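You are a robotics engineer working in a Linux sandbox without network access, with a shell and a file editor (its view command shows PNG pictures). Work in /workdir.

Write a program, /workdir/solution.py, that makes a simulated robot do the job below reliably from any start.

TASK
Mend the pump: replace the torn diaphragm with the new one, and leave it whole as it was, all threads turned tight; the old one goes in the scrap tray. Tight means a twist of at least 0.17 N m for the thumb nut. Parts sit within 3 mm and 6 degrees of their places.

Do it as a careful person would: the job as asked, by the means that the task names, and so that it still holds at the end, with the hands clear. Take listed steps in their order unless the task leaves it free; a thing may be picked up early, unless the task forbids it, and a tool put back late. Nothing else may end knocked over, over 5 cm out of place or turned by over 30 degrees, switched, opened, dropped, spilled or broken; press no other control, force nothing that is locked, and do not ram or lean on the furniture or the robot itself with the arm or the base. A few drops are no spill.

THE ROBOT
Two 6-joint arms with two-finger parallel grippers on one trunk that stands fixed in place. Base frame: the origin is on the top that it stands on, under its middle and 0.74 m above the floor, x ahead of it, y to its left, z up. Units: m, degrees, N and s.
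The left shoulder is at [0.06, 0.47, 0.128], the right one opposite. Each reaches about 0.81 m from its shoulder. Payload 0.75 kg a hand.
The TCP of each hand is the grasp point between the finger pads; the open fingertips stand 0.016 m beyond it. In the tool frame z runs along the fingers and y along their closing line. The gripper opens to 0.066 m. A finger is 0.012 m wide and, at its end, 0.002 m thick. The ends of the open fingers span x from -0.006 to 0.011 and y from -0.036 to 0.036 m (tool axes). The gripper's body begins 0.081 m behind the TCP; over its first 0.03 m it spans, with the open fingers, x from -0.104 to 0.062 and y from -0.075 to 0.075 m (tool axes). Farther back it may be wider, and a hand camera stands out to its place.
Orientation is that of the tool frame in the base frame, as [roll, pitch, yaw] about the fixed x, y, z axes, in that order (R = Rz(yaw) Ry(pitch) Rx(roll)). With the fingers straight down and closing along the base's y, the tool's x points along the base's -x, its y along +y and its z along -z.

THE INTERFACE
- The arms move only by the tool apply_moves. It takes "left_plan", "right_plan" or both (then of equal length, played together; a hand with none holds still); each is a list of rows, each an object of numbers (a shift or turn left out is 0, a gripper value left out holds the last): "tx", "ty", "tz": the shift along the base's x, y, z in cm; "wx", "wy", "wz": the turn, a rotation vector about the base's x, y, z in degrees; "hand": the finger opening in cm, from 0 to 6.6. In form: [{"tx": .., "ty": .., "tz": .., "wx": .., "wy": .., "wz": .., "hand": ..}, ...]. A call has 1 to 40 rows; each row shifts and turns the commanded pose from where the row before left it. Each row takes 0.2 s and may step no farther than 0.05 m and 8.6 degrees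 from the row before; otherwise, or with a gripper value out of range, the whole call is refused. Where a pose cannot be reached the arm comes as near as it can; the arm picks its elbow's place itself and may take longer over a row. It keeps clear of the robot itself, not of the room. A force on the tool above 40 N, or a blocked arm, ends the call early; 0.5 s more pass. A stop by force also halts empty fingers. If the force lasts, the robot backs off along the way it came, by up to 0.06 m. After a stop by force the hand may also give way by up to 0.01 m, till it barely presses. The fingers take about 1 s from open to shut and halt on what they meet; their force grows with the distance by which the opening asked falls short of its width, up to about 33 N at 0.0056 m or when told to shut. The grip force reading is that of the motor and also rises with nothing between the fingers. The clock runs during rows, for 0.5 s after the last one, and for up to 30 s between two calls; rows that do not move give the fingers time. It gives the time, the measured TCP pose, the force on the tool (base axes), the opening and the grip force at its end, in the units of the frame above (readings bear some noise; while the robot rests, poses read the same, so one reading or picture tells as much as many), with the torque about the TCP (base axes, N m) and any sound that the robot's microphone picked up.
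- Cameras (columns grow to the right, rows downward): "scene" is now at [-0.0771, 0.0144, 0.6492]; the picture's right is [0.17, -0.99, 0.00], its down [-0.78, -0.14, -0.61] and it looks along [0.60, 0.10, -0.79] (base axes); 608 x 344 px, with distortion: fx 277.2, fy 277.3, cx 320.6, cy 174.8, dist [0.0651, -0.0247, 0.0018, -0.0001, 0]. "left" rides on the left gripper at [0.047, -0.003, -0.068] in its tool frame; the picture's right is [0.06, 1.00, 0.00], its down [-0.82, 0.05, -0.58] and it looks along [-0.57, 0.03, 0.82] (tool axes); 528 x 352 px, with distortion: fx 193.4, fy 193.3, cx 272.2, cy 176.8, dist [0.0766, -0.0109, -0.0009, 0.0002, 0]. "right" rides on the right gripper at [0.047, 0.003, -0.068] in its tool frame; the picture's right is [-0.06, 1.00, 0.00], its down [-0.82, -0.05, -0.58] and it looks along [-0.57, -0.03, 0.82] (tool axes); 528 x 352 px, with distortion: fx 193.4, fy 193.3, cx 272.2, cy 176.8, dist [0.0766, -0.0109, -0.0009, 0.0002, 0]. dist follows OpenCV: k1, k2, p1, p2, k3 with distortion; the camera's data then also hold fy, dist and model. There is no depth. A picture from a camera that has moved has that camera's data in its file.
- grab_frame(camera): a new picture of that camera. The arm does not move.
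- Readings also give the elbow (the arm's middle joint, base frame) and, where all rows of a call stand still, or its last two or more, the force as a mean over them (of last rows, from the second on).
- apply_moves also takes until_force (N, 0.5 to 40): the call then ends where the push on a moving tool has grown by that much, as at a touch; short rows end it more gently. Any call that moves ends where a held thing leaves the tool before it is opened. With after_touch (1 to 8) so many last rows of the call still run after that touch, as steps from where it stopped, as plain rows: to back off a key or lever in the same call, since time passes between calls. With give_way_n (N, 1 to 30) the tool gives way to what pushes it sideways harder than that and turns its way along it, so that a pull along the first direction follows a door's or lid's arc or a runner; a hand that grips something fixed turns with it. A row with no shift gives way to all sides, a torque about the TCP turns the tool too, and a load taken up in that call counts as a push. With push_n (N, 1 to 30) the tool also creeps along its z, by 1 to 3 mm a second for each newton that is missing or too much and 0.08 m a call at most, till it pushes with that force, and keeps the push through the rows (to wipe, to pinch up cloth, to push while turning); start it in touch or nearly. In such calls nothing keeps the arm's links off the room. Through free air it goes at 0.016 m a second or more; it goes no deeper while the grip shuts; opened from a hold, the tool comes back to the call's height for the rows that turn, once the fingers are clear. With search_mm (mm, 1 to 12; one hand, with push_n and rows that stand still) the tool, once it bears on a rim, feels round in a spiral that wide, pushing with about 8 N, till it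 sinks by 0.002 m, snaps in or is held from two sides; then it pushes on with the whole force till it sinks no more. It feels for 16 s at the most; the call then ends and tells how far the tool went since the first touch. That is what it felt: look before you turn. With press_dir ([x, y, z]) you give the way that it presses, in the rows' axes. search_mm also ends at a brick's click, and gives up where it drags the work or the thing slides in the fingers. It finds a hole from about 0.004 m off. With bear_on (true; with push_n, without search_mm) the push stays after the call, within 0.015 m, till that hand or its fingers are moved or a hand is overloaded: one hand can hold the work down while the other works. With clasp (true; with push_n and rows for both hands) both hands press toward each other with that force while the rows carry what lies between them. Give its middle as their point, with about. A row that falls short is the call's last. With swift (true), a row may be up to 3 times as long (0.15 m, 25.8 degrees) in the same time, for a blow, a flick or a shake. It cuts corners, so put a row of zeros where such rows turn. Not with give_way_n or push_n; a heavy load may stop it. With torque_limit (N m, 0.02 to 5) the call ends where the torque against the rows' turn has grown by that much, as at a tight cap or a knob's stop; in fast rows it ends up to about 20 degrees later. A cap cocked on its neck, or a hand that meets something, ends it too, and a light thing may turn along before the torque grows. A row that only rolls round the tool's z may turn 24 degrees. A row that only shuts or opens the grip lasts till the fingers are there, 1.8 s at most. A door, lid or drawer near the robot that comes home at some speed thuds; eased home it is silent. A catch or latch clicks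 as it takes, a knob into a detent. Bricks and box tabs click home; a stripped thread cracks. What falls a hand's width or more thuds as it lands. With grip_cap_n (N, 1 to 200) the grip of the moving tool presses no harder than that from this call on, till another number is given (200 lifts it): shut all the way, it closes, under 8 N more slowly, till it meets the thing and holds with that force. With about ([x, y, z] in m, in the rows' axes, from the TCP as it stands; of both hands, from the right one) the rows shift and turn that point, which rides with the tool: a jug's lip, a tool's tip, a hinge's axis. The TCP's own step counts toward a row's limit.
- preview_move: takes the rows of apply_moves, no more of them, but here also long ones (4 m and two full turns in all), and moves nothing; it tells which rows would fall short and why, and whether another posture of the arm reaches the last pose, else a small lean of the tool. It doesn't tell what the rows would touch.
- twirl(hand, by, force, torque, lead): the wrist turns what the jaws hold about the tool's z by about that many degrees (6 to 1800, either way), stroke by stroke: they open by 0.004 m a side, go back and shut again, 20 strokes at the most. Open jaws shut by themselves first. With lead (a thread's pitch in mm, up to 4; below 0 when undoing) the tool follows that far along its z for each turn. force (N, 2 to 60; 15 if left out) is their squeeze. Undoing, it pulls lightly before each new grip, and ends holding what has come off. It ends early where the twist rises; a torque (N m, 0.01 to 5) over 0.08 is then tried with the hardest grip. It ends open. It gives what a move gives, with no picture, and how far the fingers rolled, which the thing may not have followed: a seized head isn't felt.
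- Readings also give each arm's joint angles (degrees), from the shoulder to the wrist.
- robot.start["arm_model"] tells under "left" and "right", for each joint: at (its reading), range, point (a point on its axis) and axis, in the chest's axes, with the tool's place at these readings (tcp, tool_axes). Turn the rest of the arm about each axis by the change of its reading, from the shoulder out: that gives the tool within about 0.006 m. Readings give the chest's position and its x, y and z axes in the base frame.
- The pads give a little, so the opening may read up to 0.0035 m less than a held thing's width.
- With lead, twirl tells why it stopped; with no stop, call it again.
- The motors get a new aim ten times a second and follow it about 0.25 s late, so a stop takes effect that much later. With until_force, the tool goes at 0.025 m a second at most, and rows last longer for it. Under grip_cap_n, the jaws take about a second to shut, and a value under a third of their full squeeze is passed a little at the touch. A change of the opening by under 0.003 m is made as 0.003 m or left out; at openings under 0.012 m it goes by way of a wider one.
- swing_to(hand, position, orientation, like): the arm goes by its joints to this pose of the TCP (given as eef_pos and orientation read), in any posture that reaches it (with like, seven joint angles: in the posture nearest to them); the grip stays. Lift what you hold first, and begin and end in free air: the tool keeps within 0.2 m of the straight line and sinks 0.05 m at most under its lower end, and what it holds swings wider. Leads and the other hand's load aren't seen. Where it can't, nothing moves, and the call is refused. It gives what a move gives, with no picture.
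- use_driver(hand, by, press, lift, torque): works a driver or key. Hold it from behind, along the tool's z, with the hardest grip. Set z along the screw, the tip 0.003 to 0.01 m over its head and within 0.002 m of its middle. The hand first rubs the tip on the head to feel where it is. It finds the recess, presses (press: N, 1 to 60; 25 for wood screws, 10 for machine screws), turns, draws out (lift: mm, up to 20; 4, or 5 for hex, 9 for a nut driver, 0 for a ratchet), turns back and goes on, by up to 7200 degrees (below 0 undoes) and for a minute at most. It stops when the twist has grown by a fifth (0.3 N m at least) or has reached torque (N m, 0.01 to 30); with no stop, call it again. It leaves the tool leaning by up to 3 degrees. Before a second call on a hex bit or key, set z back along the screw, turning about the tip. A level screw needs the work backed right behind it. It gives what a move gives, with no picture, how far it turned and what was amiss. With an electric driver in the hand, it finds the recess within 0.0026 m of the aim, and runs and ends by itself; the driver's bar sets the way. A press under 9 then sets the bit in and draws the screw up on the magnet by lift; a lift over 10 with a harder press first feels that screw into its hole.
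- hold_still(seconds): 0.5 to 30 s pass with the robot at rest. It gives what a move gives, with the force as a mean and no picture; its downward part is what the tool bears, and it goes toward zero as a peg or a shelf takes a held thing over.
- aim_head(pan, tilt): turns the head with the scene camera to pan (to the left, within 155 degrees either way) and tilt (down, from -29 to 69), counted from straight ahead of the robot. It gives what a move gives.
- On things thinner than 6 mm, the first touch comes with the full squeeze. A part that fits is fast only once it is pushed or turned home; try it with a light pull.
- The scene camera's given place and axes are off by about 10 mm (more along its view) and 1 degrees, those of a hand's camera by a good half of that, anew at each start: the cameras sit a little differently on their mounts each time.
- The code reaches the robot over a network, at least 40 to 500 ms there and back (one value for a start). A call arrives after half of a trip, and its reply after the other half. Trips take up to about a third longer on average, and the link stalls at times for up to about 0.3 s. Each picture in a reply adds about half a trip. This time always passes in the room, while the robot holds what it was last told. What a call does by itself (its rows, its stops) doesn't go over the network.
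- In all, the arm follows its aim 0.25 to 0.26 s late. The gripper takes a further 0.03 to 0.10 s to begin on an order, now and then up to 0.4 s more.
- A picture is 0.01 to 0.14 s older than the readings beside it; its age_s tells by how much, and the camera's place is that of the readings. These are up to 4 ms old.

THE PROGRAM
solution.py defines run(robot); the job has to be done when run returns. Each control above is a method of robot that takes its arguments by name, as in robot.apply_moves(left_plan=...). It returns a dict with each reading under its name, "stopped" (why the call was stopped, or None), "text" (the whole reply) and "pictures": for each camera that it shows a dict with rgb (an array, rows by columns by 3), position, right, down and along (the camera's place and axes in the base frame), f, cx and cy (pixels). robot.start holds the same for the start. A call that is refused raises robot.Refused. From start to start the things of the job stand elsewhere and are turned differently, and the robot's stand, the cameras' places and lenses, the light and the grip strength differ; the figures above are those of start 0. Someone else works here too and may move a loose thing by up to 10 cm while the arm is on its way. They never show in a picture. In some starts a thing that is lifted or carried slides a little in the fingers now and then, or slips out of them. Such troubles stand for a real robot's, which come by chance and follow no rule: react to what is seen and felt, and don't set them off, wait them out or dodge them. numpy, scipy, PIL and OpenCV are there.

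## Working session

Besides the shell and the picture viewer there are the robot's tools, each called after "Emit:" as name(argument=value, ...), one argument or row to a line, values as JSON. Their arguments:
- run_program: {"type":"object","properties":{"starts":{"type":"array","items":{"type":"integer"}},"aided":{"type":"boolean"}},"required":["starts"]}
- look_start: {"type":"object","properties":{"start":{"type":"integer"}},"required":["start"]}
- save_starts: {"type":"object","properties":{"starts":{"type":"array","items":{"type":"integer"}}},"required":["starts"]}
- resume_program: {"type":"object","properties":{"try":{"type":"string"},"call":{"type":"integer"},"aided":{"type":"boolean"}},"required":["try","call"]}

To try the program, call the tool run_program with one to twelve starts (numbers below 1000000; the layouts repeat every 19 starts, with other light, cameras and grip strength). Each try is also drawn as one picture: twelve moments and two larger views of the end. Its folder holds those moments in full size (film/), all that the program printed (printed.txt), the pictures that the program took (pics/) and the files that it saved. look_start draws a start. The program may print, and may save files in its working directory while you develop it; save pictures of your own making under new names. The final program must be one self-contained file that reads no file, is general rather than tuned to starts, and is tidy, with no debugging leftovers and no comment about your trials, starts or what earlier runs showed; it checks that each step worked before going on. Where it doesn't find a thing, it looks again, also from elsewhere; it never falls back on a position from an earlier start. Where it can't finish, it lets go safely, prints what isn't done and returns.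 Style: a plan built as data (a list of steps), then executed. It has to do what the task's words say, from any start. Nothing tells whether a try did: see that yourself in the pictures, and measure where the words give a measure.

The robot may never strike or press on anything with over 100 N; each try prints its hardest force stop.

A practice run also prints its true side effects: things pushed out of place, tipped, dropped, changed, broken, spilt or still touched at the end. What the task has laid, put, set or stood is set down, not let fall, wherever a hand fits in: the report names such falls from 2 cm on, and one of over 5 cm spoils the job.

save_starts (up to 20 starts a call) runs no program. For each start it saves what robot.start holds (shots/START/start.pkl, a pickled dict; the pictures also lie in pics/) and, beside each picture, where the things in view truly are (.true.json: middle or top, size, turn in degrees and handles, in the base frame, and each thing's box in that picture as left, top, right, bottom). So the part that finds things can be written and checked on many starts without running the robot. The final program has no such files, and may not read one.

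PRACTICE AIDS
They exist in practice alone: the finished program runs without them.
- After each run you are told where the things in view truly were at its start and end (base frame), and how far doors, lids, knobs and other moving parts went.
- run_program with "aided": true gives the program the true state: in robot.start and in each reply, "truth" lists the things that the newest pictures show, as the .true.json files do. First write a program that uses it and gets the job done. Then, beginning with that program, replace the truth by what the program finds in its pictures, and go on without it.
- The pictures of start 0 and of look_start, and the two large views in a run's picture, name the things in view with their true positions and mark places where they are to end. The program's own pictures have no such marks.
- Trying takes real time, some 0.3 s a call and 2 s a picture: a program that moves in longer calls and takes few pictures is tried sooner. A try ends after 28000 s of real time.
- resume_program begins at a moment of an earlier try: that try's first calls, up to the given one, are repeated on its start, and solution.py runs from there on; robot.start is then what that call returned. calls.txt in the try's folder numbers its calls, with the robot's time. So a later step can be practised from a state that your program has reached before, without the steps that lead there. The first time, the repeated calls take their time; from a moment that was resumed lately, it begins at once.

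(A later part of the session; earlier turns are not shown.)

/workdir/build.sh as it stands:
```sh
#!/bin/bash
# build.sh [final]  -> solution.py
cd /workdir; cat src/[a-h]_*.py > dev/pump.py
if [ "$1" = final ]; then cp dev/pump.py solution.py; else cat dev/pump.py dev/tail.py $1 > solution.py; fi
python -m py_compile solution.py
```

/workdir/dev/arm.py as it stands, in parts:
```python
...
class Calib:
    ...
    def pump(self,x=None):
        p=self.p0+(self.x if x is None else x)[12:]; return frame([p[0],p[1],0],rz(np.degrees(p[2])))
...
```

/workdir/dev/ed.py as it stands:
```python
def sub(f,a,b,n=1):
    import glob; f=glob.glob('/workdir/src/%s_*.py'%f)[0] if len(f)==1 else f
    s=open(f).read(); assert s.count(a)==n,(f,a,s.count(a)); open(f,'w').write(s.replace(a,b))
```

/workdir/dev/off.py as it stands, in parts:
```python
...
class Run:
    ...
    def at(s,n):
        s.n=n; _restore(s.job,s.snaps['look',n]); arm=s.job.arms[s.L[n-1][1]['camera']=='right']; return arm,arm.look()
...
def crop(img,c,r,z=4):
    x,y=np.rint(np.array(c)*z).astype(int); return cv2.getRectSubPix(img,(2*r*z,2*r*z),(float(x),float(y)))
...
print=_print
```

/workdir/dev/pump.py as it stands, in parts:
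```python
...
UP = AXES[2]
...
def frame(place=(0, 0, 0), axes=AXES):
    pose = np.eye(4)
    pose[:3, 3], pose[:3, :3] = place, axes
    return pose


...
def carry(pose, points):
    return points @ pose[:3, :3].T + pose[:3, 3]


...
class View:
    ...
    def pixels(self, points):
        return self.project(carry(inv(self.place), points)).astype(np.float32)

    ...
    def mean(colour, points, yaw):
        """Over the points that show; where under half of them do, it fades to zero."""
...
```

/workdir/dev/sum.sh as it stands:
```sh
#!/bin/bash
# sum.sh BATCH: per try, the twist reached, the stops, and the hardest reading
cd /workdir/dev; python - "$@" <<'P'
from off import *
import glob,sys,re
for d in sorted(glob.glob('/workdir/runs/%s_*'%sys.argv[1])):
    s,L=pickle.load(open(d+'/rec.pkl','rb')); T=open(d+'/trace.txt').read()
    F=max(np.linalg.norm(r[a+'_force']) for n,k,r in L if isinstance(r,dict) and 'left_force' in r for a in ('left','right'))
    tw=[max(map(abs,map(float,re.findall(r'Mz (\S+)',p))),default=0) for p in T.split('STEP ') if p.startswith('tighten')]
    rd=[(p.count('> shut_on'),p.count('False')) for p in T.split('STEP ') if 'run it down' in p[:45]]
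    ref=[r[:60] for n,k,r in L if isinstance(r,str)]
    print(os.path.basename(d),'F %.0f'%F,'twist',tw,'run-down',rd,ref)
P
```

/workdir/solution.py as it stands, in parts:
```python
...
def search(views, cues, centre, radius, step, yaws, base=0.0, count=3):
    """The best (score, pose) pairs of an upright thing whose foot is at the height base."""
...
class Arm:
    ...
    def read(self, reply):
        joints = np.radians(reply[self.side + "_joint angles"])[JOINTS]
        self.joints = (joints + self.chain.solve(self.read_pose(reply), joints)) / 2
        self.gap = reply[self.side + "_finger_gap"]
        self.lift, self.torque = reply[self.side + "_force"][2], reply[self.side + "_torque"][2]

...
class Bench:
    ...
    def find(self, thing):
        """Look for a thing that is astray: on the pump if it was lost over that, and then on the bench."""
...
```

Emit:
run_program(
  starts=[118,128,134,135,136,137,138,139,140,141,142,143],
  aided=true,
)

```text
start 118: the program ran to its end; ended at 1714 s after 787 calls; force stops 0; side effects: none; picture: runs/041_start118/film.png
truly, at the start (base frame, m): new diaphragm middle [0.432, -0.063, 0.006], turned 51.0 degrees; valve head middle [0.187, -0.131, 0.124], turned 135.0 degrees; thumb nut middle [0.214, -0.131, 0.146], turned 135.0 degrees; thumb nut middle [0.161, -0.131, 0.146], turned 135.0 degrees; torn diaphragm middle [0.187, -0.131, 0.104], turned 135.0 degrees; mend scrap top [0.138, 0.117, 0.004], turned 171.0 degrees; repair leaflet middle [0.381, -0.464, 0.133], turned 133.0 degrees
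truly, at the end (base frame, m): new diaphragm middle [0.187, -0.13, 0.104], turned -45.0 degrees; valve head middle [0.187, -0.131, 0.124], turned 135.0 degrees; thumb nut middle [0.214, -0.131, 0.147], turned 49.0 degrees; thumb nut middle [0.161, -0.131, 0.147], turned 10.0 degrees; torn diaphragm middle [0.139, 0.113, 0.01], turned 170.0 degrees; mend scrap top [0.138, 0.117, 0.004], turned 171.0 degrees; repair leaflet middle [0.381, -0.464, 0.133], turned 133.0 degrees
[362] fit the new diaphragm: there is no way to the chosen place
[787] The pump is mended.
calls 787 real 1321 s {'aim_head': 10, 'grab_frame': 67, 'swing_to': 3, 'apply_moves': 1014} cpu 223

start 128: the program ran to its end; ended at 1318 s after 791 calls; force stops 0; side effects: none; picture: runs/041_start128/film.png
truly, at the start (base frame, m): new diaphragm middle [0.194, 0.287, 0.006], turned 51.0 degrees; valve head middle [0.131, 0.046, 0.124], turned -135.0 degrees; thumb nut middle [0.131, 0.072, 0.146], turned -135.0 degrees; thumb nut middle [0.131, 0.02, 0.146], turned -135.0 degrees; torn diaphragm middle [0.131, 0.046, 0.104], turned -135.0 degrees; mend scrap top [0.046, -0.192, 0.004], turned -158.0 degrees; repair leaflet middle [0.435, 0.112, 0.133], turned -139.0 degrees; scrap tray middle [0.046, -0.192, 0.015], turned -158.0 degrees
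truly, at the end (base frame, m): new diaphragm middle [0.131, 0.045, 0.104], turned 45.0 degrees; valve head middle [0.131, 0.045, 0.124], turned -135.0 degrees; thumb nut middle [0.131, 0.072, 0.147], turned -159.0 degrees; thumb nut middle [0.131, 0.02, 0.147], turned -135.0 degrees; torn diaphragm middle [0.047, -0.193, 0.01], turned 111.0 degrees; mend scrap top [0.046, -0.192, 0.004], turned -158.0 degrees
[230] take the second nut off: the second nut slipped out of the fingers
[366] put the torn diaphragm in the scrap tray: the torn diaphragm slipped out of the fingers
[791] The pump is mended.
calls 791 real 891 s {'aim_head': 9, 'grab_frame': 54, 'swing_to': 4, 'apply_moves': 786} cpu 35

start 134: the program ran to its end; ended at 1159 s after 721 calls; force stops 0; side effects: none; picture: runs/041_start134/film.png
truly, at the start (base frame, m): new diaphragm middle [0.266, -0.128, 0.006], turned -29.0 degrees; valve head middle [0.152, 0.095, 0.124], turned 45.0 degrees; thumb nut middle [0.152, 0.069, 0.146], turned 45.0 degrees; thumb nut middle [0.152, 0.122, 0.146], turned 45.0 degrees; torn diaphragm middle [0.152, 0.095, 0.104], turned 45.0 degrees; mend scrap top [0.18, 0.277, 0.004], turned 15.0 degrees; scrap tray middle [0.18, 0.277, 0.015], turned 15.0 degrees
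truly, at the end (base frame, m): new diaphragm middle [0.152, 0.095, 0.104], turned -135.0 degrees; valve head middle [0.152, 0.095, 0.124], turned 45.0 degrees; thumb nut middle [0.152, 0.069, 0.147], turned -19.0 degrees; thumb nut middle [0.152, 0.122, 0.147], turned -52.0 degrees; torn diaphragm middle [0.181, 0.275, 0.01], turned 16.0 degrees; mend scrap top [0.18, 0.277, 0.004], turned 15.0 degrees; scrap tray middle [0.18, 0.277, 0.015], turned 15.0 degrees
[269] put the torn diaphragm in the scrap tray: the torn diaphragm slipped out of the fingers
[721] The pump is mended.
calls 721 real 806 s {'aim_head': 9, 'grab_frame': 50, 'swing_to': 3, 'apply_moves': 720} cpu 23

start 135: the program ran to its end; ended at 1307 s after 746 calls; force stops 0; side effects: none; picture: runs/041_start135/film.png
truly, at the start (base frame, m): new diaphragm middle [0.284, -0.072, 0.006], turned 11.0 degrees; valve head middle [0.152, 0.095, 0.124], turned 45.0 degrees; thumb nut middle [0.152, 0.069, 0.146], turned 45.0 degrees; thumb nut middle [0.152, 0.122, 0.146], turned 45.0 degrees; torn diaphragm middle [0.152, 0.095, 0.104], turned 45.0 degrees; mend scrap top [0.365, 0.251, 0.004], turned 26.0 degrees; scrap tray middle [0.365, 0.251, 0.015], turned 26.0 degrees
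truly, at the end (base frame, m): new diaphragm middle [0.152, 0.096, 0.104], turned -135.0 degrees; valve head middle [0.152, 0.096, 0.124], turned 45.0 degrees; thumb nut middle [0.152, 0.069, 0.147], turned -7.0 degrees; thumb nut middle [0.152, 0.122, 0.147], turned -55.0 degrees; torn diaphragm middle [0.363, 0.252, 0.01], turned 28.0 degrees; mend scrap top [0.365, 0.251, 0.004], turned 26.0 degrees; scrap tray middle [0.365, 0.251, 0.015], turned 26.0 degrees
[109] take the first nut off: the first nut slipped out of the fingers
[241] part the head from the torn diaphragm: the head slipped out of the fingers
[746] The pump is mended.
calls 746 real 889 s {'aim_head': 9, 'grab_frame': 61, 'swing_to': 4, 'apply_moves': 789} cpu 24

start 136: the program ran to its end; ended at 1116 s after 673 calls; force stops 0; side effects: none; picture: runs/041_start136/film.png
truly, at the start (base frame, m): new diaphragm middle [0.104, 0.146, 0.006], turned 156.0 degrees; valve head middle [0.131, 0.046, 0.124], turned -135.0 degrees; thumb nut middle [0.131, 0.072, 0.146], turned -135.0 degrees; thumb nut middle [0.131, 0.02, 0.146], turned -135.0 degrees; torn diaphragm middle [0.131, 0.046, 0.104], turned -135.0 degrees; mend scrap top [0.084, -0.127, 0.004], turned -164.0 degrees; repair leaflet middle [0.441, 0.163, 0.133], turned -149.0 degrees
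truly, at the end (base frame, m): new diaphragm middle [0.131, 0.045, 0.104], turned 45.0 degrees; valve head middle [0.131, 0.045, 0.124], turned -135.0 degrees; thumb nut middle [0.131, 0.072, 0.147], turned 136.0 degrees; thumb nut middle [0.131, 0.02, 0.147], turned 106.0 degrees; torn diaphragm middle [0.088, -0.127, 0.01], turned -166.0 degrees; mend scrap top [0.084, -0.127, 0.004], turned -164.0 degrees; repair leaflet middle [0.441, 0.163, 0.133], turned -149.0 degrees
[673] The pump is mended.
calls 673 real 791 s {'aim_head': 8, 'grab_frame': 48, 'swing_to': 3, 'apply_moves': 682} cpu 47

start 137: the simulator could not run this start; take another

start 138: the program ran to its end; ended at 1125 s after 672 calls; force stops 0; side effects: none; picture: runs/041_start138/film.png
truly, at the start (base frame, m): new diaphragm middle [0.061, 0.242, 0.006], turned -70.0 degrees; valve head middle [0.131, 0.046, 0.124], turned -135.0 degrees; thumb nut middle [0.131, 0.072, 0.146], turned -135.0 degrees; thumb nut middle [0.131, 0.02, 0.146], turned -135.0 degrees; torn diaphragm middle [0.131, 0.046, 0.104], turned -135.0 degrees; mend scrap top [0.06, -0.184, 0.004], turned -103.0 degrees; repair leaflet middle [0.432, 0.177, 0.133], turned -137.0 degrees
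truly, at the end (base frame, m): new diaphragm middle [0.131, 0.047, 0.104], turned -135.0 degrees; valve head middle [0.131, 0.045, 0.124], turned -135.0 degrees; thumb nut middle [0.131, 0.072, 0.147], turned -54.0 degrees; thumb nut middle [0.131, 0.02, 0.147], turned 32.0 degrees; torn diaphragm middle [0.057, -0.181, 0.01], turned 76.0 degrees; mend scrap top [0.06, -0.184, 0.004], turned -103.0 degrees; repair leaflet middle [0.432, 0.177, 0.133], turned -137.0 degrees
[672] The pump is mended.
calls 672 real 800 s {'aim_head': 8, 'grab_frame': 51, 'swing_to': 3, 'apply_moves': 701} cpu 34

start 139: the program ran to its end; ended at 1067 s after 689 calls; force stops 0; side effects: none; picture: runs/041_start139/film.png
truly, at the start (base frame, m): new diaphragm middle [0.114, -0.035, 0.006], turned 14.0 degrees; valve head middle [0.152, 0.095, 0.124], turned 45.0 degrees; thumb nut middle [0.152, 0.069, 0.146], turned 45.0 degrees; thumb nut middle [0.152, 0.122, 0.146], turned 45.0 degrees; torn diaphragm middle [0.152, 0.095, 0.104], turned 45.0 degrees; mend scrap top [0.263, 0.371, 0.004], turned 71.0 degrees; scrap tray middle [0.263, 0.371, 0.015], turned 71.0 degrees
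truly, at the end (base frame, m): new diaphragm middle [0.152, 0.095, 0.104], turned 45.0 degrees; valve head middle [0.153, 0.095, 0.124], turned 45.0 degrees; thumb nut middle [0.152, 0.069, 0.147], turned -13.0 degrees; thumb nut middle [0.152, 0.122, 0.147], turned 76.0 degrees; torn diaphragm middle [0.261, 0.369, 0.01], turned 70.0 degrees; mend scrap top [0.263, 0.371, 0.004], turned 71.0 degrees; scrap tray middle [0.263, 0.371, 0.015], turned 71.0 degrees
[689] The pump is mended.
calls 689 real 755 s {'aim_head': 9, 'grab_frame': 45, 'swing_to': 3, 'apply_moves': 677} cpu 22

start 140: the program ran to its end; ended at 1264 s after 756 calls; force stops 0; side effects: none; picture: runs/041_start140/film.png
truly, at the start (base frame, m): new diaphragm middle [0.295, -0.285, 0.006], turned 62.0 degrees; valve head middle [0.09, -0.075, 0.124], turned 90.0 degrees; thumb nut middle [0.109, -0.093, 0.146], turned 90.0 degrees; thumb nut middle [0.072, -0.056, 0.146], turned 90.0 degrees; torn diaphragm middle [0.09, -0.075, 0.104], turned 90.0 degrees; mend scrap top [0.13, 0.137, 0.004], turned 78.0 degrees
truly, at the end (base frame, m): new diaphragm middle [0.089, -0.075, 0.104], turned 90.0 degrees; valve head middle [0.09, -0.075, 0.124], turned 90.0 degrees; thumb nut middle [0.108, -0.093, 0.147], turned 4.0 degrees; thumb nut middle [0.071, -0.056, 0.147], turned 18.0 degrees; torn diaphragm middle [0.133, 0.135, 0.01], turned 78.0 degrees; mend scrap top [0.13, 0.137, 0.004], turned 78.0 degrees
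[756] The pump is mended.
calls 756 real 878 s {'aim_head': 9, 'grab_frame': 55, 'swing_to': 3, 'apply_moves': 784} cpu 25

start 141: the program ran to its end; ended at 1177 s after 706 calls; force stops 0; side effects: none; picture: runs/041_start141/film.png
truly, at the start (base frame, m): new diaphragm middle [0.004, 0.13, 0.006], turned -78.0 degrees; valve head middle [0.131, 0.046, 0.124], turned -135.0 degrees; thumb nut middle [0.131, 0.072, 0.146], turned -135.0 degrees; thumb nut middle [0.131, 0.02, 0.146], turned -135.0 degrees; torn diaphragm middle [0.131, 0.046, 0.104], turned -135.0 degrees; mend scrap top [0.051, -0.17, 0.004], turned -160.0 degrees; repair leaflet middle [0.509, 0.125, 0.133], turned -118.0 degrees
truly, at the end (base frame, m): new diaphragm middle [0.13, 0.046, 0.104], turned -135.0 degrees; valve head middle [0.131, 0.045, 0.124], turned -135.0 degrees; thumb nut middle [0.131, 0.072, 0.147], turned 146.0 degrees; thumb nut middle [0.131, 0.02, 0.147], turned -127.0 degrees; torn diaphragm middle [0.055, -0.185, 0.01], turned -71.0 degrees; mend scrap top [0.051, -0.17, 0.004], turned -160.0 degrees
[322] fit the new diaphragm: the new diaphragm does not lie as it did
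[706] The pump is mended.
calls 706 real 816 s {'aim_head': 9, 'grab_frame': 54, 'swing_to': 3, 'apply_moves': 726} cpu 24

start 142: the program ran to its end; ended at 1238 s after 713 calls; force stops 0; side effects: none; picture: runs/041_start142/film.png
truly, at the start (base frame, m): new diaphragm middle [0.234, 0.174, 0.006], turned -29.0 degrees; valve head middle [0.152, 0.095, 0.124], turned 45.0 degrees; thumb nut middle [0.152, 0.069, 0.146], turned 45.0 degrees; thumb nut middle [0.152, 0.122, 0.146], turned 45.0 degrees; torn diaphragm middle [0.152, 0.095, 0.104], turned 45.0 degrees; mend scrap top [0.303, 0.307, 0.004], turned 30.0 degrees; scrap tray middle [0.303, 0.307, 0.015], turned 30.0 degrees
truly, at the end (base frame, m): new diaphragm middle [0.152, 0.096, 0.104], turned -135.0 degrees; valve head middle [0.151, 0.095, 0.124], turned 45.0 degrees; thumb nut middle [0.152, 0.069, 0.147], turned -38.0 degrees; thumb nut middle [0.152, 0.122, 0.147], turned -152.0 degrees; torn diaphragm middle [0.303, 0.308, 0.01], turned 30.0 degrees; mend scrap top [0.303, 0.307, 0.004], turned 30.0 degrees; scrap tray middle [0.303, 0.307, 0.015], turned 30.0 degrees
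[288] put the torn diaphragm in the scrap tray: the torn diaphragm slipped out of the fingers
[713] The pump is mended.
calls 713 real 839 s {'aim_head': 10, 'grab_frame': 54, 'swing_to': 4, 'apply_moves': 748} cpu 23

start 143: the program ran to its end; ended at 1129 s after 700 calls; force stops 0; side effects: none; picture: runs/041_start143/film.png
truly, at the start (base frame, m): new diaphragm middle [0.192, -0.14, 0.006], turned -63.0 degrees; valve head middle [0.152, 0.095, 0.124], turned 45.0 degrees; thumb nut middle [0.152, 0.069, 0.146], turned 45.0 degrees; thumb nut middle [0.152, 0.122, 0.146], turned 45.0 degrees; torn diaphragm middle [0.152, 0.095, 0.104], turned 45.0 degrees; mend scrap top [0.351, 0.267, 0.004], turned 18.0 degrees; scrap tray middle [0.351, 0.267, 0.015], turned 18.0 degrees
truly, at the end (base frame, m): new diaphragm middle [0.152, 0.096, 0.104], turned -135.0 degrees; valve head middle [0.152, 0.095, 0.124], turned 45.0 degrees; thumb nut middle [0.152, 0.069, 0.147], turned -20.0 degrees; thumb nut middle [0.152, 0.122, 0.147], turned 3.0 degrees; torn diaphragm middle [0.351, 0.264, 0.01], turned 18.0 degrees; mend scrap top [0.351, 0.267, 0.004], turned 18.0 degrees; scrap tray middle [0.351, 0.267, 0.015], turned 18.0 degrees
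[700] The pump is mended.
calls 700 real 784 s {'aim_head': 9, 'grab_frame': 49, 'swing_to': 3, 'apply_moves': 700} cpu 23
```

```bash
cd /workdir; dev/sum.sh 041; cd dev; cat > t35.py <<'E'
from off import *
ims=[]
for run in ('041_start139','041_start143','041_start138'):
    r=Run(run); steps=sorted(n for k,n in r.snaps if k=='step')
    ns=[n for n in r.looks if steps[9]<n<=steps[10]]
    for n in (ns[1],ns[-1]):
        arm,view=r.at(n); job=r.job
        P=job.new.pose if job.new.pose is not None else job.pump@frame(job.new.home)
        c=view.pixels(P[None,:3,3]+UP*.012)[0]
        ims.append(crop(cv2.resize(view.picture['rgb'][...,::-1],None,fx=3,fy=3,interpolation=cv2.INTER_CUBIC),c,70,3))
r=Run('041_start138'); best=None
for n in r.looks[:8]:
    arm,view=r.at(n); L=r.job.leaflet; 
    u,v=np.meshgrid(np.linspace(-.21,.21,840),np.linspace(.265,0,560)); pts=carry(L,np.stack([u,-0.0965+0.137*v/0.265,v],-1))
    px=view.pixels(pts); ok=((px>0)&(px<(528,352))).all(-1).mean()
    if best is None or ok>best[0]: best=(ok,cv2.remap(view.picture['rgb'][...,::-1].copy(),px,None,cv2.INTER_CUBIC))
top=np.vstack([np.hstack(ims[0::2]),np.hstack(ims[1::2])]); lf=np.zeros((560,1260,3),np.uint8); lf[:,:840]=best[1]
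cv2.imwrite('/workdir/pics/v.png',np.vstack([top,lf]))
E
python t35.py
```

```text
041_start118 F 18 twist [0.34, 0.32] run-down [(9, 1), (9, 1)] []
041_start128 F 17 twist [0.29, 0.3] run-down [(9, 1), (9, 1)] []
041_start134 F 16 twist [0.33, 0.3] run-down [(9, 1), (9, 1)] []
041_start135 F 15 twist [0.31, 0.35] run-down [(9, 1), (9, 1)] []
041_start136 F 21 twist [0.34, 0.31] run-down [(9, 1), (9, 1)] []
041_start138 F 16 twist [0.3, 0.33] run-down [(9, 1), (9, 1)] []
041_start139 F 18 twist [0.38, 0.33] run-down [(9, 1), (9, 1)] []
041_start140 F 17 twist [0.34, 0.32] run-down [(9, 1), (13, 1)] []
041_start141 F 17 twist [0.32, 0.31] run-down [(9, 1), (9, 1)] []
041_start142 F 20 twist [0.29, 0.28] run-down [(9, 1), (9, 1)] []
041_start143 F 20 twist [0.3, 0.3] run-down [(9, 1), (9, 1)] []
```

View /workdir/pics/v.png

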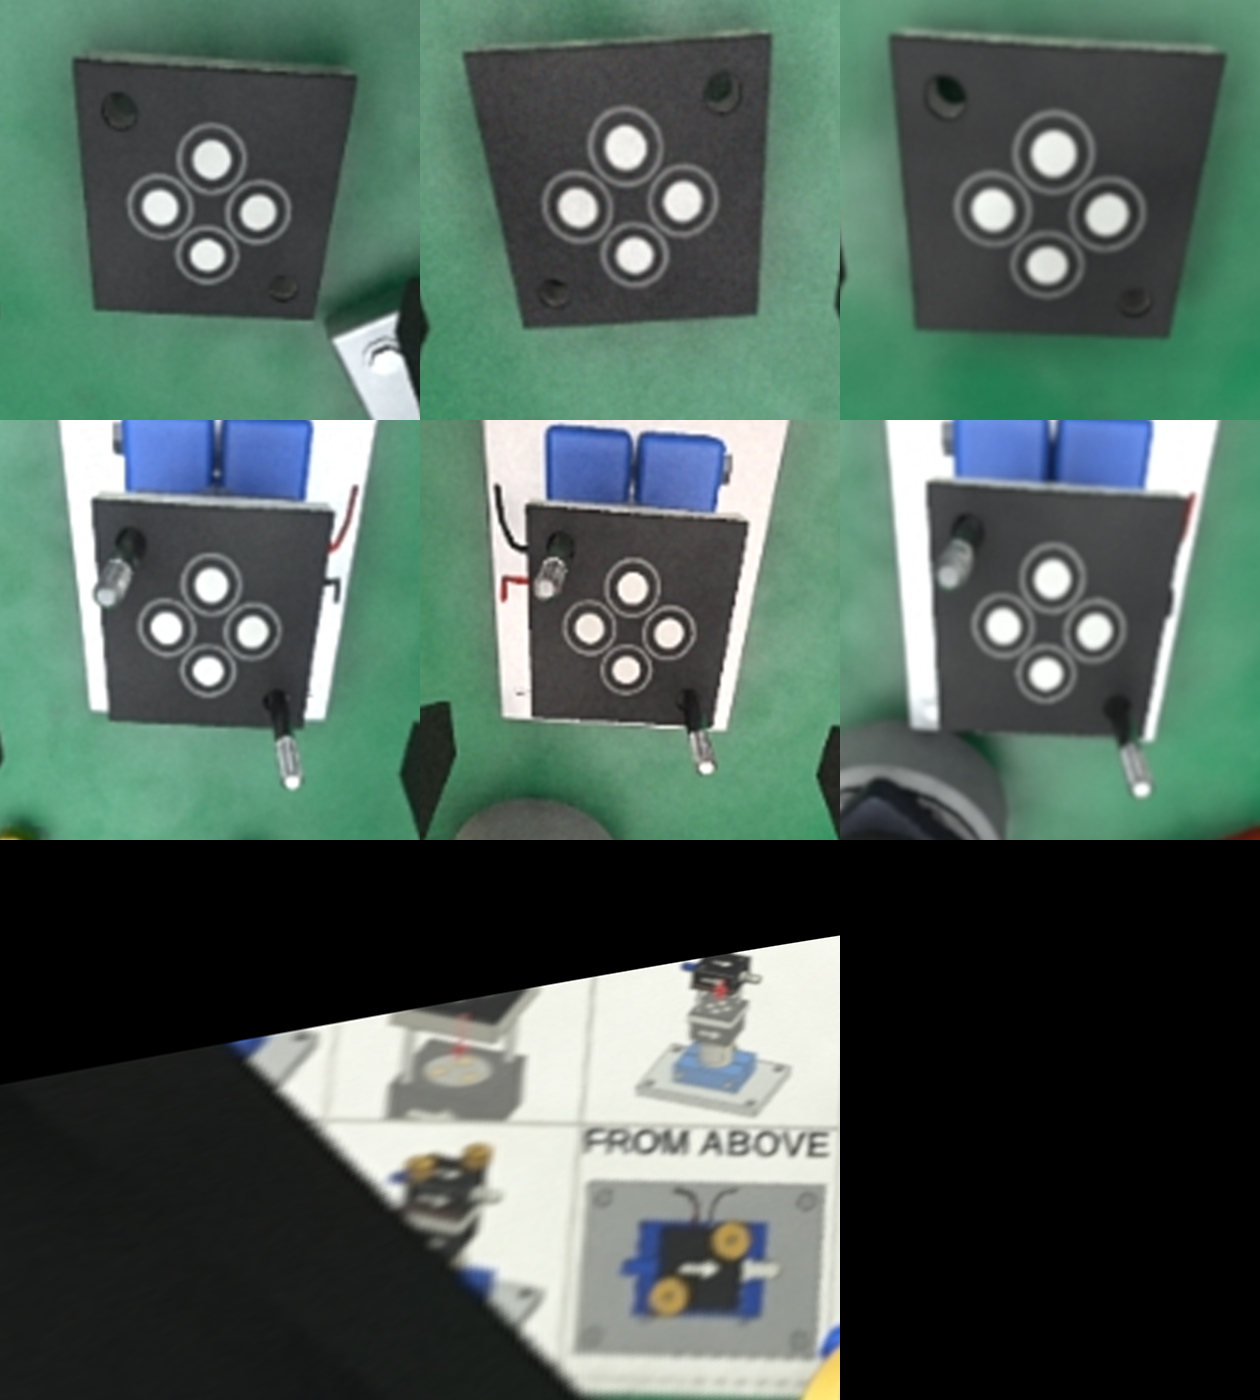

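```bash
cd /workdir; sed -n '/STEP put the second nut on/,/STEP tighten the first/p' runs/041_start140/trace.txt | grep -v "fit#\|search\|shut_on" | tail -62; cd dev; python - <<'E'
from off import *
r=Run('041_start140'); steps=sorted(n for k,n in r.snaps if k=='step')
last=None
for i in range(steps[12],steps[13]):
    n,k,rep=r.L[i]
    if isinstance(rep,dict):
        s=[(t['centre'],t['yaw'],t['tilt']) for t in rep.get('truth') or [] if t['name']=='thumb nut' and t['centre'][0]<.09]
        if s!=last and s: print(i+1,n,s); last=s
E
```

```text
 562 STEP put the second nut on and run it down
 562 > run_down second nut
 562 > fit second nut
 562 > fetch second nut right
 562 > take_up second nut right
 562 > sight right second nut
 562     route right [array([  89., -171.,  220.]), array([ 139., -273.,  110.])]
 565     track second nut [ 171.1 -227.9   -0. ] y0.0 l0.0 [1.0]
 565     route right [array([ 169., -223.,   65.])]
 568     track second nut [ 171.1 -228.1   -0. ] y-0.0 l0.0 [1.0]
 572     settle [-0.1 -0.7 -1.3 -0.3 -0.  -0.2]
 580     lower [-0.3  0.1  0.3 -0.   0.1  0.1] F[-0.4  0.2  1.9]
 580     settle [-0.3  0.1  0.3 -0.   0.1  0.1]
 581     track second nut [ 170.9 -228.     0. ] y0.0 l0.0 [1.0]
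 584     grip [  2.   -0.1  20.2   0.2   0.  180. ] gap 0.0224 square True world [ 170.  -227.9   40.3] y-119.7 l0.3
 584     route right [array([ 168., -223.,  220.]), array([ 70., -55., 210.]), array([ 70., -55., 190.])]
 589     grip [   2.1   -0.1   20.1   -0.3   -0.1 -180. ] gap 0.0224 square True world [ 74.2 -57.8 166.5] y179.4 l0.2
 592     settle [ 0.1 -0.2 -0.9 -0.2 -0.1 -0.1]
 593     grip [  2.2  -0.1  20.    0.6   0.2 180. ] gap 0.0224 square True world [ 73.3 -57.8 152.8] y179.4 l0.1
 593     settle [ 0.  -0.2 -0.8 -0.2  0.  -0.1]
 597     lower [-0.1 -0.   4.2  0.1  0.1  0. ] F[-0.7 -1.6 13.6]
 598     grip [  2.3  -0.1  20.    0.8   0.2 180. ] gap 0.0224 square True world [ 73.  -57.5 143.8] y179.5 l0.4
 600 > check_seat second nut
 601     seated second nut True [ 18.5  18.5 142.6]
 601     route right [array([ 68., -55., 260.]), array([ 68., -55., 196.])]
 607     settle [-0.4  0.2  0.3 -0.1 -0.1  0.2]
 612     lower [ 0.9 -1.  -1.8  0.1 -0.2 -0. ] F[-0.8  0.6  0.5]
 618     settle [ 0.  -0.2  1.  -0.4 -0.2  0. ]
 621     roll -138 Mz 0.06 F[0.3 5.2 6. ] gap 0.0232 True
 627     settle [-0.5 -0.2 -1.3  0.2 -0.1 -0.2]
 630     roll -138 Mz 0.05 F[1.2 3.2 2.2] gap 0.023 True
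 634     settle [ 0.4  0.1 -0.   0.3  0.   0. ]
 637     roll -138 Mz 0.02 F[-2.   0.7  8. ] gap 0.0227 True
 643     settle [ 0.  -0.5 -0.4  0.3 -0.2  0.1]
 646     roll -139 Mz 0.03 F[-0.1  2.5 10.2] gap 0.0227 True
 650     settle [-0.6 -0.3  0.   0.1 -0.  -0.2]
 653     roll -139 Mz 0.0 F[-0.8 -1.2 10. ] gap 0.0224 True
 661     settle [ 0.7 -0.3  0.3  0.1  0.1 -0.3]
 664     roll -138 Mz 0.06 F[-0.9 -0.7  6.8] gap 0.0226 True
 668     settle [-0.4  0.1  0.3  0.3 -0.2  0. ]
 670     roll -138 Mz 0.05 F[-1.   2.2  1.1] gap 0.0224 True
 673     settle [-0.1 -0.1  0.6  0.3 -0.1 -0.4]
 675     roll -139 Mz 0.02 F[-0.4  1.4  2.1] gap 0.0226 True
 678     settle [-0.1  0.2  0.4  0.   0.1  0.3]
 680     roll -138 Mz -0.01 F[-0.4  1.  -0.5] gap 0.0224 True
 683     settle [-0.   0.4  0.7 -0.  -0.2  0.1]
 685     roll -138 Mz 0.06 F[0.5 0.  4.7] gap 0.0224 True
 688     settle [ 0.1  0.3  1.5  0.1 -0.1 -0.1]
 690     roll -139 Mz 0.02 F[ 0.7 -1.9  0.6] gap 0.0226 True
 693     settle [ 0.3  0.4 -0.4 -0.4  0.1 -0.1]
 695    STOPPED apply_moves stopped in row 8 (right hand): the torque grew by the amount asked; the commanded pose is now the measured one
 695     roll -100 Mz -0.09 F[-0.9 -0.4  1.9] gap 0.0227 False
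 697 > check_seat second nut
 698     seated second nut True [ 18.5  18.5 138.4]
 699 STEP tighten the first nut
586 apply_moves [([0.072, -0.058, 0.195], -1.0, 2)]
587 apply_moves [([0.071, -0.056, 0.177], -3.0, 0)]
588 apply_moves [([0.072, -0.057, 0.174], -2.0, 0)]
590 apply_moves [([0.07, -0.056, 0.16], -2.0, 0)]
591 apply_moves [([0.07, -0.057, 0.16], -2.0, 1)]
592 apply_moves [([0.071, -0.057, 0.16], -2.0, 0)]
594 apply_moves [([0.073, -0.057, 0.158], -2.0, 0)]
595 apply_moves [([0.071, -0.057, 0.152], -2.0, 0)]
596 apply_moves [([0.071, -0.057, 0.151], -2.0, 0)]
597 apply_moves [([0.071, -0.056, 0.151], -2.0, 0)]
619 apply_moves [([0.071, -0.057, 0.151], -3.0, 0)]
620 apply_moves [([0.071, -0.057, 0.151], -4.0, 0)]
621 apply_moves [([0.072, -0.057, 0.151], 174.0, 0)]
622 apply_moves [([0.071, -0.056, 0.151], 173.0, 0)]
628 apply_moves [([0.071, -0.057, 0.151], 173.0, 0)]
629 apply_moves [([0.071, -0.056, 0.151], 172.0, 0)]
630 apply_moves [([0.072, -0.057, 0.15], -8.0, 0)]
631 apply_moves [([0.071, -0.056, 0.15], -8.0, 0)]
635 apply_moves [([0.072, -0.056, 0.15], -10.0, 0)]
636 apply_moves [([0.071, -0.056, 0.15], -10.0, 0)]
637 apply_moves [([0.072, -0.056, 0.15], 169.0, 0)]
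638 apply_moves [([0.071, -0.056, 0.15], 168.0, 0)]
644 apply_moves [([0.071, -0.057, 0.15], 168.0, 0)]
645 apply_moves [([0.071, -0.056, 0.15], 168.0, 0)]
646 apply_moves [([0.071, -0.056, 0.15], -13.0, 0)]
647 apply_moves [([0.071, -0.056, 0.15], -14.0, 0)]
651 apply_moves [([0.071, -0.057, 0.15], -14.0, 0)]
652 apply_moves [([0.071, -0.056, 0.15], -15.0, 0)]
653 apply_moves [([0.072, -0.056, 0.149], 166.0, 0)]
654 apply_moves [([0.071, -0.056, 0.149], 166.0, 0)]
662 apply_moves [([0.072, -0.056, 0.149], 165.0, 0)]
664 apply_moves [([0.072, -0.056, 0.149], -14.0, 0)]
665 apply_moves [([0.071, -0.056, 0.149], -15.0, 0)]
670 apply_moves [([0.072, -0.056, 0.148], 166.0, 0)]
671 apply_moves [([0.071, -0.056, 0.148], 166.0, 0)]
674 apply_moves [([0.071, -0.056, 0.148], 165.0, 0)]
675 apply_moves [([0.072, -0.056, 0.148], -14.0, 0)]
676 apply_moves [([0.071, -0.056, 0.148], -14.0, 0)]
679 apply_moves [([0.072, -0.056, 0.148], -14.0, 0)]
680 apply_moves [([0.072, -0.056, 0.148], 166.0, 0)]
681 apply_moves [([0.071, -0.056, 0.148], 166.0, 0)]
684 apply_moves [([0.072, -0.056, 0.148], 166.0, 0)]
685 apply_moves [([0.071, -0.057, 0.147], -13.0, 0)]
686 apply_moves [([0.071, -0.056, 0.147], -13.0, 0)]
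690 apply_moves [([0.071, -0.056, 0.147], 166.0, 0)]
694 apply_moves [([0.072, -0.056, 0.147], 166.0, 0)]
695 apply_moves [([0.071, -0.056, 0.147], 21.0, 0)]
```

```bash
cd /workdir; cat runs/0[34]*/trace.txt | grep SOUND | sed 's/^ *[0-9]* *//' | sort | uniq -c; cd dev; cat t25.py; timeout 560 python t25.py '0[34]*'
```

```text
     11 SOUND ['heard: thud']
      1 SOUND ['heard: thud, thud']
import sys,glob,pickle,os,re,numpy as np
np.set_printoptions(precision=0,suppress=True)
N={'nut':'thumb nut','head':'valve head','torn':'torn diaphragm','new':'new diaphragm'}
for d in sorted(glob.glob('/workdir/runs/'+sys.argv[1])):
    if not os.path.exists(d+'/trace.txt'): continue
    hits=re.findall(r'(\d+) !! .*: the (.*) slipped',open(d+'/trace.txt').read())
    if not hits: continue
    start,L=pickle.load(open(d+'/rec.pkl','rb'))
    for n,what in hits:
        n=int(n); name=[v for k,v in N.items() if k in what][0]; rep=L[n-1][2]; side='left' if 'left_plan' in L[n-1][1] else 'right'
        at=np.array(rep[side+'_eef_pos'])*1e3
        g=max(i for i in range(n) if 'grip_cap_n' in L[i][1]); p0=np.array(L[g][2][side+'_eef_pos'])*1e3
        land=None
        for nm,k,r in L[n:]:
            T=[t for t in r.get('truth') or [] if t['name']==name] if nm=='grab_frame' else []
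            if T: t=min(T,key=lambda t:np.hypot(*(np.array(t['centre'][:2])*1e3-at[:2]))); land=(np.array(t['centre'])*1e3,t['tilt']); break
        print(os.path.basename(d),n,what,'from',p0,'at',at,'landed',*land)
030_start23 297 torn diaphragm from [ 193. -131.  115.] at [ 194. -131.  148.] landed [ 188. -130.  104.] 0
031_start23 313 torn diaphragm from [284.  -3.  19.] at [267.  30. 190.] landed [272.  24.   6.] 0
031_start8 121 first nut from [135.  77. 160.] at [130. 214.  77.] landed [111. 217.  11.] 90
032_start100 200 second nut from [134.  17. 157.] at [133.  18. 182.] landed [131.  20. 151.] 0
032_start100 469 head from [303. 456.  26.] at [312. 459. 166.] landed [310. 452.  14.] 0
032_start107 474 first nut from [131. 247.  21.] at [133. 245.  63.] landed [124. 243.   9.] 0
032_start109 356 torn diaphragm from [ 240. -163.   20.] at [ 240. -162.   60.] landed [ 246. -169.    6.] 0
032_start111 207 second nut from [ 70. -64. 162.] at [ 230. -303.   62.] landed [ 238. -301.    9.] 0
032_start111 233 second nut from [ 237. -303.   20.] at [ 236. -302.   60.] landed [ 240. -300.    9.] 0
039_start112 129 first nut from [344. -53. 158.] at [ 341. -150.  253.] landed [379. -93. 146.] 0
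039_start112 305 head from [363. -70. 135.] at [ 276. -133.  315.] landed [212. -77.  14.] 0
039_start112 675 second nut from [ 450. -217.   19.] at [ 453. -217.   59.] landed [ 440. -204.   11.] 90
039_start112 699 second nut from [ 443. -192.   26.] at [ 444. -192.   64.] landed [ 441. -201.   11.] 90
039_start123 121 first nut from [140.  55. 159.] at [361. 117.  61.] landed [358. 119.   9.] 0
040_start112 297 torn diaphragm from [363. -69. 116.] at [ 255. -307.   34.] landed [ 255. -308.   10.] 0
040_start112 322 torn diaphragm from [ 262. -310.   22.] at [ 264. -311.   63.] landed [ 257. -308.   10.] 0
040_start112 418 new diaphragm from [ 269. -167.   19.] at [ 270. -167.   60.] landed [ 268. -170.    6.] 0
040_start128 124 first nut from [133.  70. 160.] at [131.  67. 211.] landed [131.  20. 146.] 0
040_start128 158 first nut from [132.  14. 151.] at [132.  14. 188.] landed [131.  20. 146.] 0
040_start128 191 first nut from [132.  14. 152.] at [132.  14. 191.] landed [131.  20. 146.] 0
040_start128 221 first nut from [132.  13. 151.] at [132.  11. 191.] landed [131.  20. 146.] 0
040_start128 250 first nut from [132.  14. 152.] at [133.  13. 192.] landed [131.  20. 146.] 0
040_start128 279 first nut from [133.  14. 152.] at [134.  14. 191.] landed [131.  20. 146.] 0
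040_start128 310 first nut from [132.  15. 149.] at [132.  13. 187.] landed [131.  20. 146.] 0
040_start128 344 first nut from [132.  14. 152.] at [132.  12. 189.] landed [131.  20. 146.] 0Traceback (most recent call last):
  File "/workdir/dev/t25.py", line 17, in <module>
    print(os.path.basename(d),n,what,'from',p0,'at',at,'landed',*land)
    ~~~~~^^^^^^^^^^^^^^^^^^^^^^^^^^^^^^^^^^^^^^^^^^^^^^^^^^^^^^^^^^^^^
TypeError: Value after * must be an iterable, not NoneType
```

```bash
cd /workdir; python - <<'E'
import sys; sys.path.insert(0,'dev')
from ed import sub
sub('g','''        for _ in range(2):
            if self.head.seat is not None:
''','''        self.find(self.head)
        for _ in range(2):
            if self.head.seat is not None:
''')
sub('h','np.linalg.LinAlgError','ValueError')
E
./build.sh final; wc solution.py; awk 'length>120{print FILENAME": "FNR": "length}' solution.py; python -m pyflakes solution.py 2>&1 | head; python - <<'E'
import ast,re,collections
src=open('/workdir/solution.py').read(); t=ast.parse(src)
names=[n.name for n in ast.walk(t) if isinstance(n,(ast.FunctionDef,ast.ClassDef))]+[x.id for n in t.body if isinstance(n,ast.Assign) for tg in n.targets for x in ast.walk(tg) if isinstance(x,ast.Name)]
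print('used once:',[n for n in set(names) if len(re.findall(r'\b'+n+r'\b',src))<2])
print([l for l in src.split('\n') if re.search(r'truth|open\(|pickle|start ?\d|trial|debug|print\(',l)])
E
sed -n '/^def part_head\|    def part_head/,/def take(/p' solution.py; sed -n '/def reach_nut/,/def tighten/p' solution.py
```

```text
 1859 11041 91951 solution.py
python3.13: No module named pyflakes
used once: []
['            print(f"{step.words}: {trouble}")', '            print("Not done:", "; ".join(left.words for left in plan[index:]))', '    print("The pump is mended.")']
    def part_head(self):
        """Draw the head off alone. Where the diaphragm's corners have gone with it, seat both and try anew."""
        self.find(self.head)
        for _ in range(2):
            if self.head.seat is not None:
                self.take_off(self.head)
                view = self.fitter.look()
                corners = carry(self.pump, at(HEAD_SEAT[2], circle(0.0345, 8)[1::2]))
                nearest = np.argsort(np.linalg.norm(corners - view.place[:3, 3], axis=1))[:2]
                if top_view([view], "dark", corners[None, nearest])[0].max() < 0.4:
                    self.fit(self.head)

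    def take(self, thing, first):
    def reach_nut(self, nut, roll, offset=0.0):
        """Bring the open fingers round a nut on its stud, at a roll of the wrist."""
        arm, goal = self.fitter, self.on_nut(nut, roll)
        if span(arm.pose, goal) > 0.008 or arm.pose[2, 3] > goal[2, 3] + 0.012:
            self.travel(arm, shifted(self.on_nut(nut, roll, offset), UP * 0.03))
            arm.fingers(NUT.opening)
            self.see_pump(arm.look())
            self.descend(arm, self.on_nut(nut, roll, offset), nut.seat[2] + NUT_TOP)
        else:
            if (sunk := goal[2, 3] - arm.pose[2, 3]) > 0.003:
                arm.move(shifted(arm.pose, UP * sunk))
            arm.roll(roll - arm.rolled)
            arm.settle(self.on_nut(nut, arm.rolled, offset), 0.0006, 0.0018)

    def grip_nut(self, nut, force):
        self.shut_on(self.fitter, nut, self.pump @ frame(nut.seat), force)

    def stroke(self, nut, start, end, force, push=0.0, **options):
        """Turn a nut from one roll of the wrist to another. False if a torque limit ended it."""
        arm = self.fitter
        self.reach_nut(nut, start)
        self.grip_nut(nut, force)
        if push:
            arm.move(shifted(arm.pose, UP * -push), free=False)
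        return arm.roll(end - start, **options)

    def undo(self, nut):
        """Break a nut loose, spin it up the stud and lift it off."""
        arm = self.fitter
        low, high = self.stroke_ends(nut)
        self.reach_nut(nut, (low + high) / 2 - 20, PAD_MIDDLE)
        self.grip_nut(nut, FULL_FORCE)
        for _ in range(4):
            arm.roll(10)
        if abs(arm.torque) > 0.14:
            raise Setback(f"the {nut.name} does not come loose")
        turns, risen = (high - low) / 360, turns_up(nut)
        for _ in range(int(2 * THREAD_TURNS / turns)):
            arm.fingers(NUT_CLEARED)
            self.stroke(nut, low, high, CARRY_FORCE)
            risen += turns
            nut.seat = seat_after(nut, turns)
            if risen > THREAD_TURNS + 0.6 and self.comes_off(nut):
                return
        raise Setback(f"the {nut.name} does not come off")

    def comes_off(self, nut):
        """Try a light pull on a nut, and go on lifting if it follows."""
        arm, start = self.fitter, self.fitter.pose
        arm.move(shifted(start, UP * 0.005), 0.002, free=False)
        risen = arm.pose[2, 3] - start[2, 3]
        if risen > 0.0025:
            arm.hold(nut, self.pump @ frame(nut.seat + UP * risen))
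            self.draw_off(arm)
        return risen > 0.0025

    def run_down(self, nut):
        """Spin a nut down, at first with a light push, till it bears on the head; if it binds sooner, back it off."""
        self.fit(nut)
        arm = self.fitter
        low, high = self.stroke_ends(nut)
        turns = (high - low) / 360
        for left in reversed(range(int((THREAD_TURNS + 4) / turns))):
            push = 0.0015 * (turns_up(nut) > THREAD_TURNS / 2)
            free = self.stroke(nut, high, low, SPIN_FORCE, push, torque_limit=0.07)
            arm.fingers(NUT_CLEARED)
            nut.seat = seat_after(nut, -turns)
            if not (free and left):
                self.check_seat(nut)
                if turns_up(nut) < THREAD_TURNS / 2:
                    arm.move(shifted(arm.pose, UP * 0.035))
                    return
            if not free:
                self.stroke(nut, (low + high) / 2, high, CARRY_FORCE)
                arm.fingers(NUT_CLEARED)
        raise Setback(f"the {nut.name} does not run down")

    def tighten(self, nut):
```

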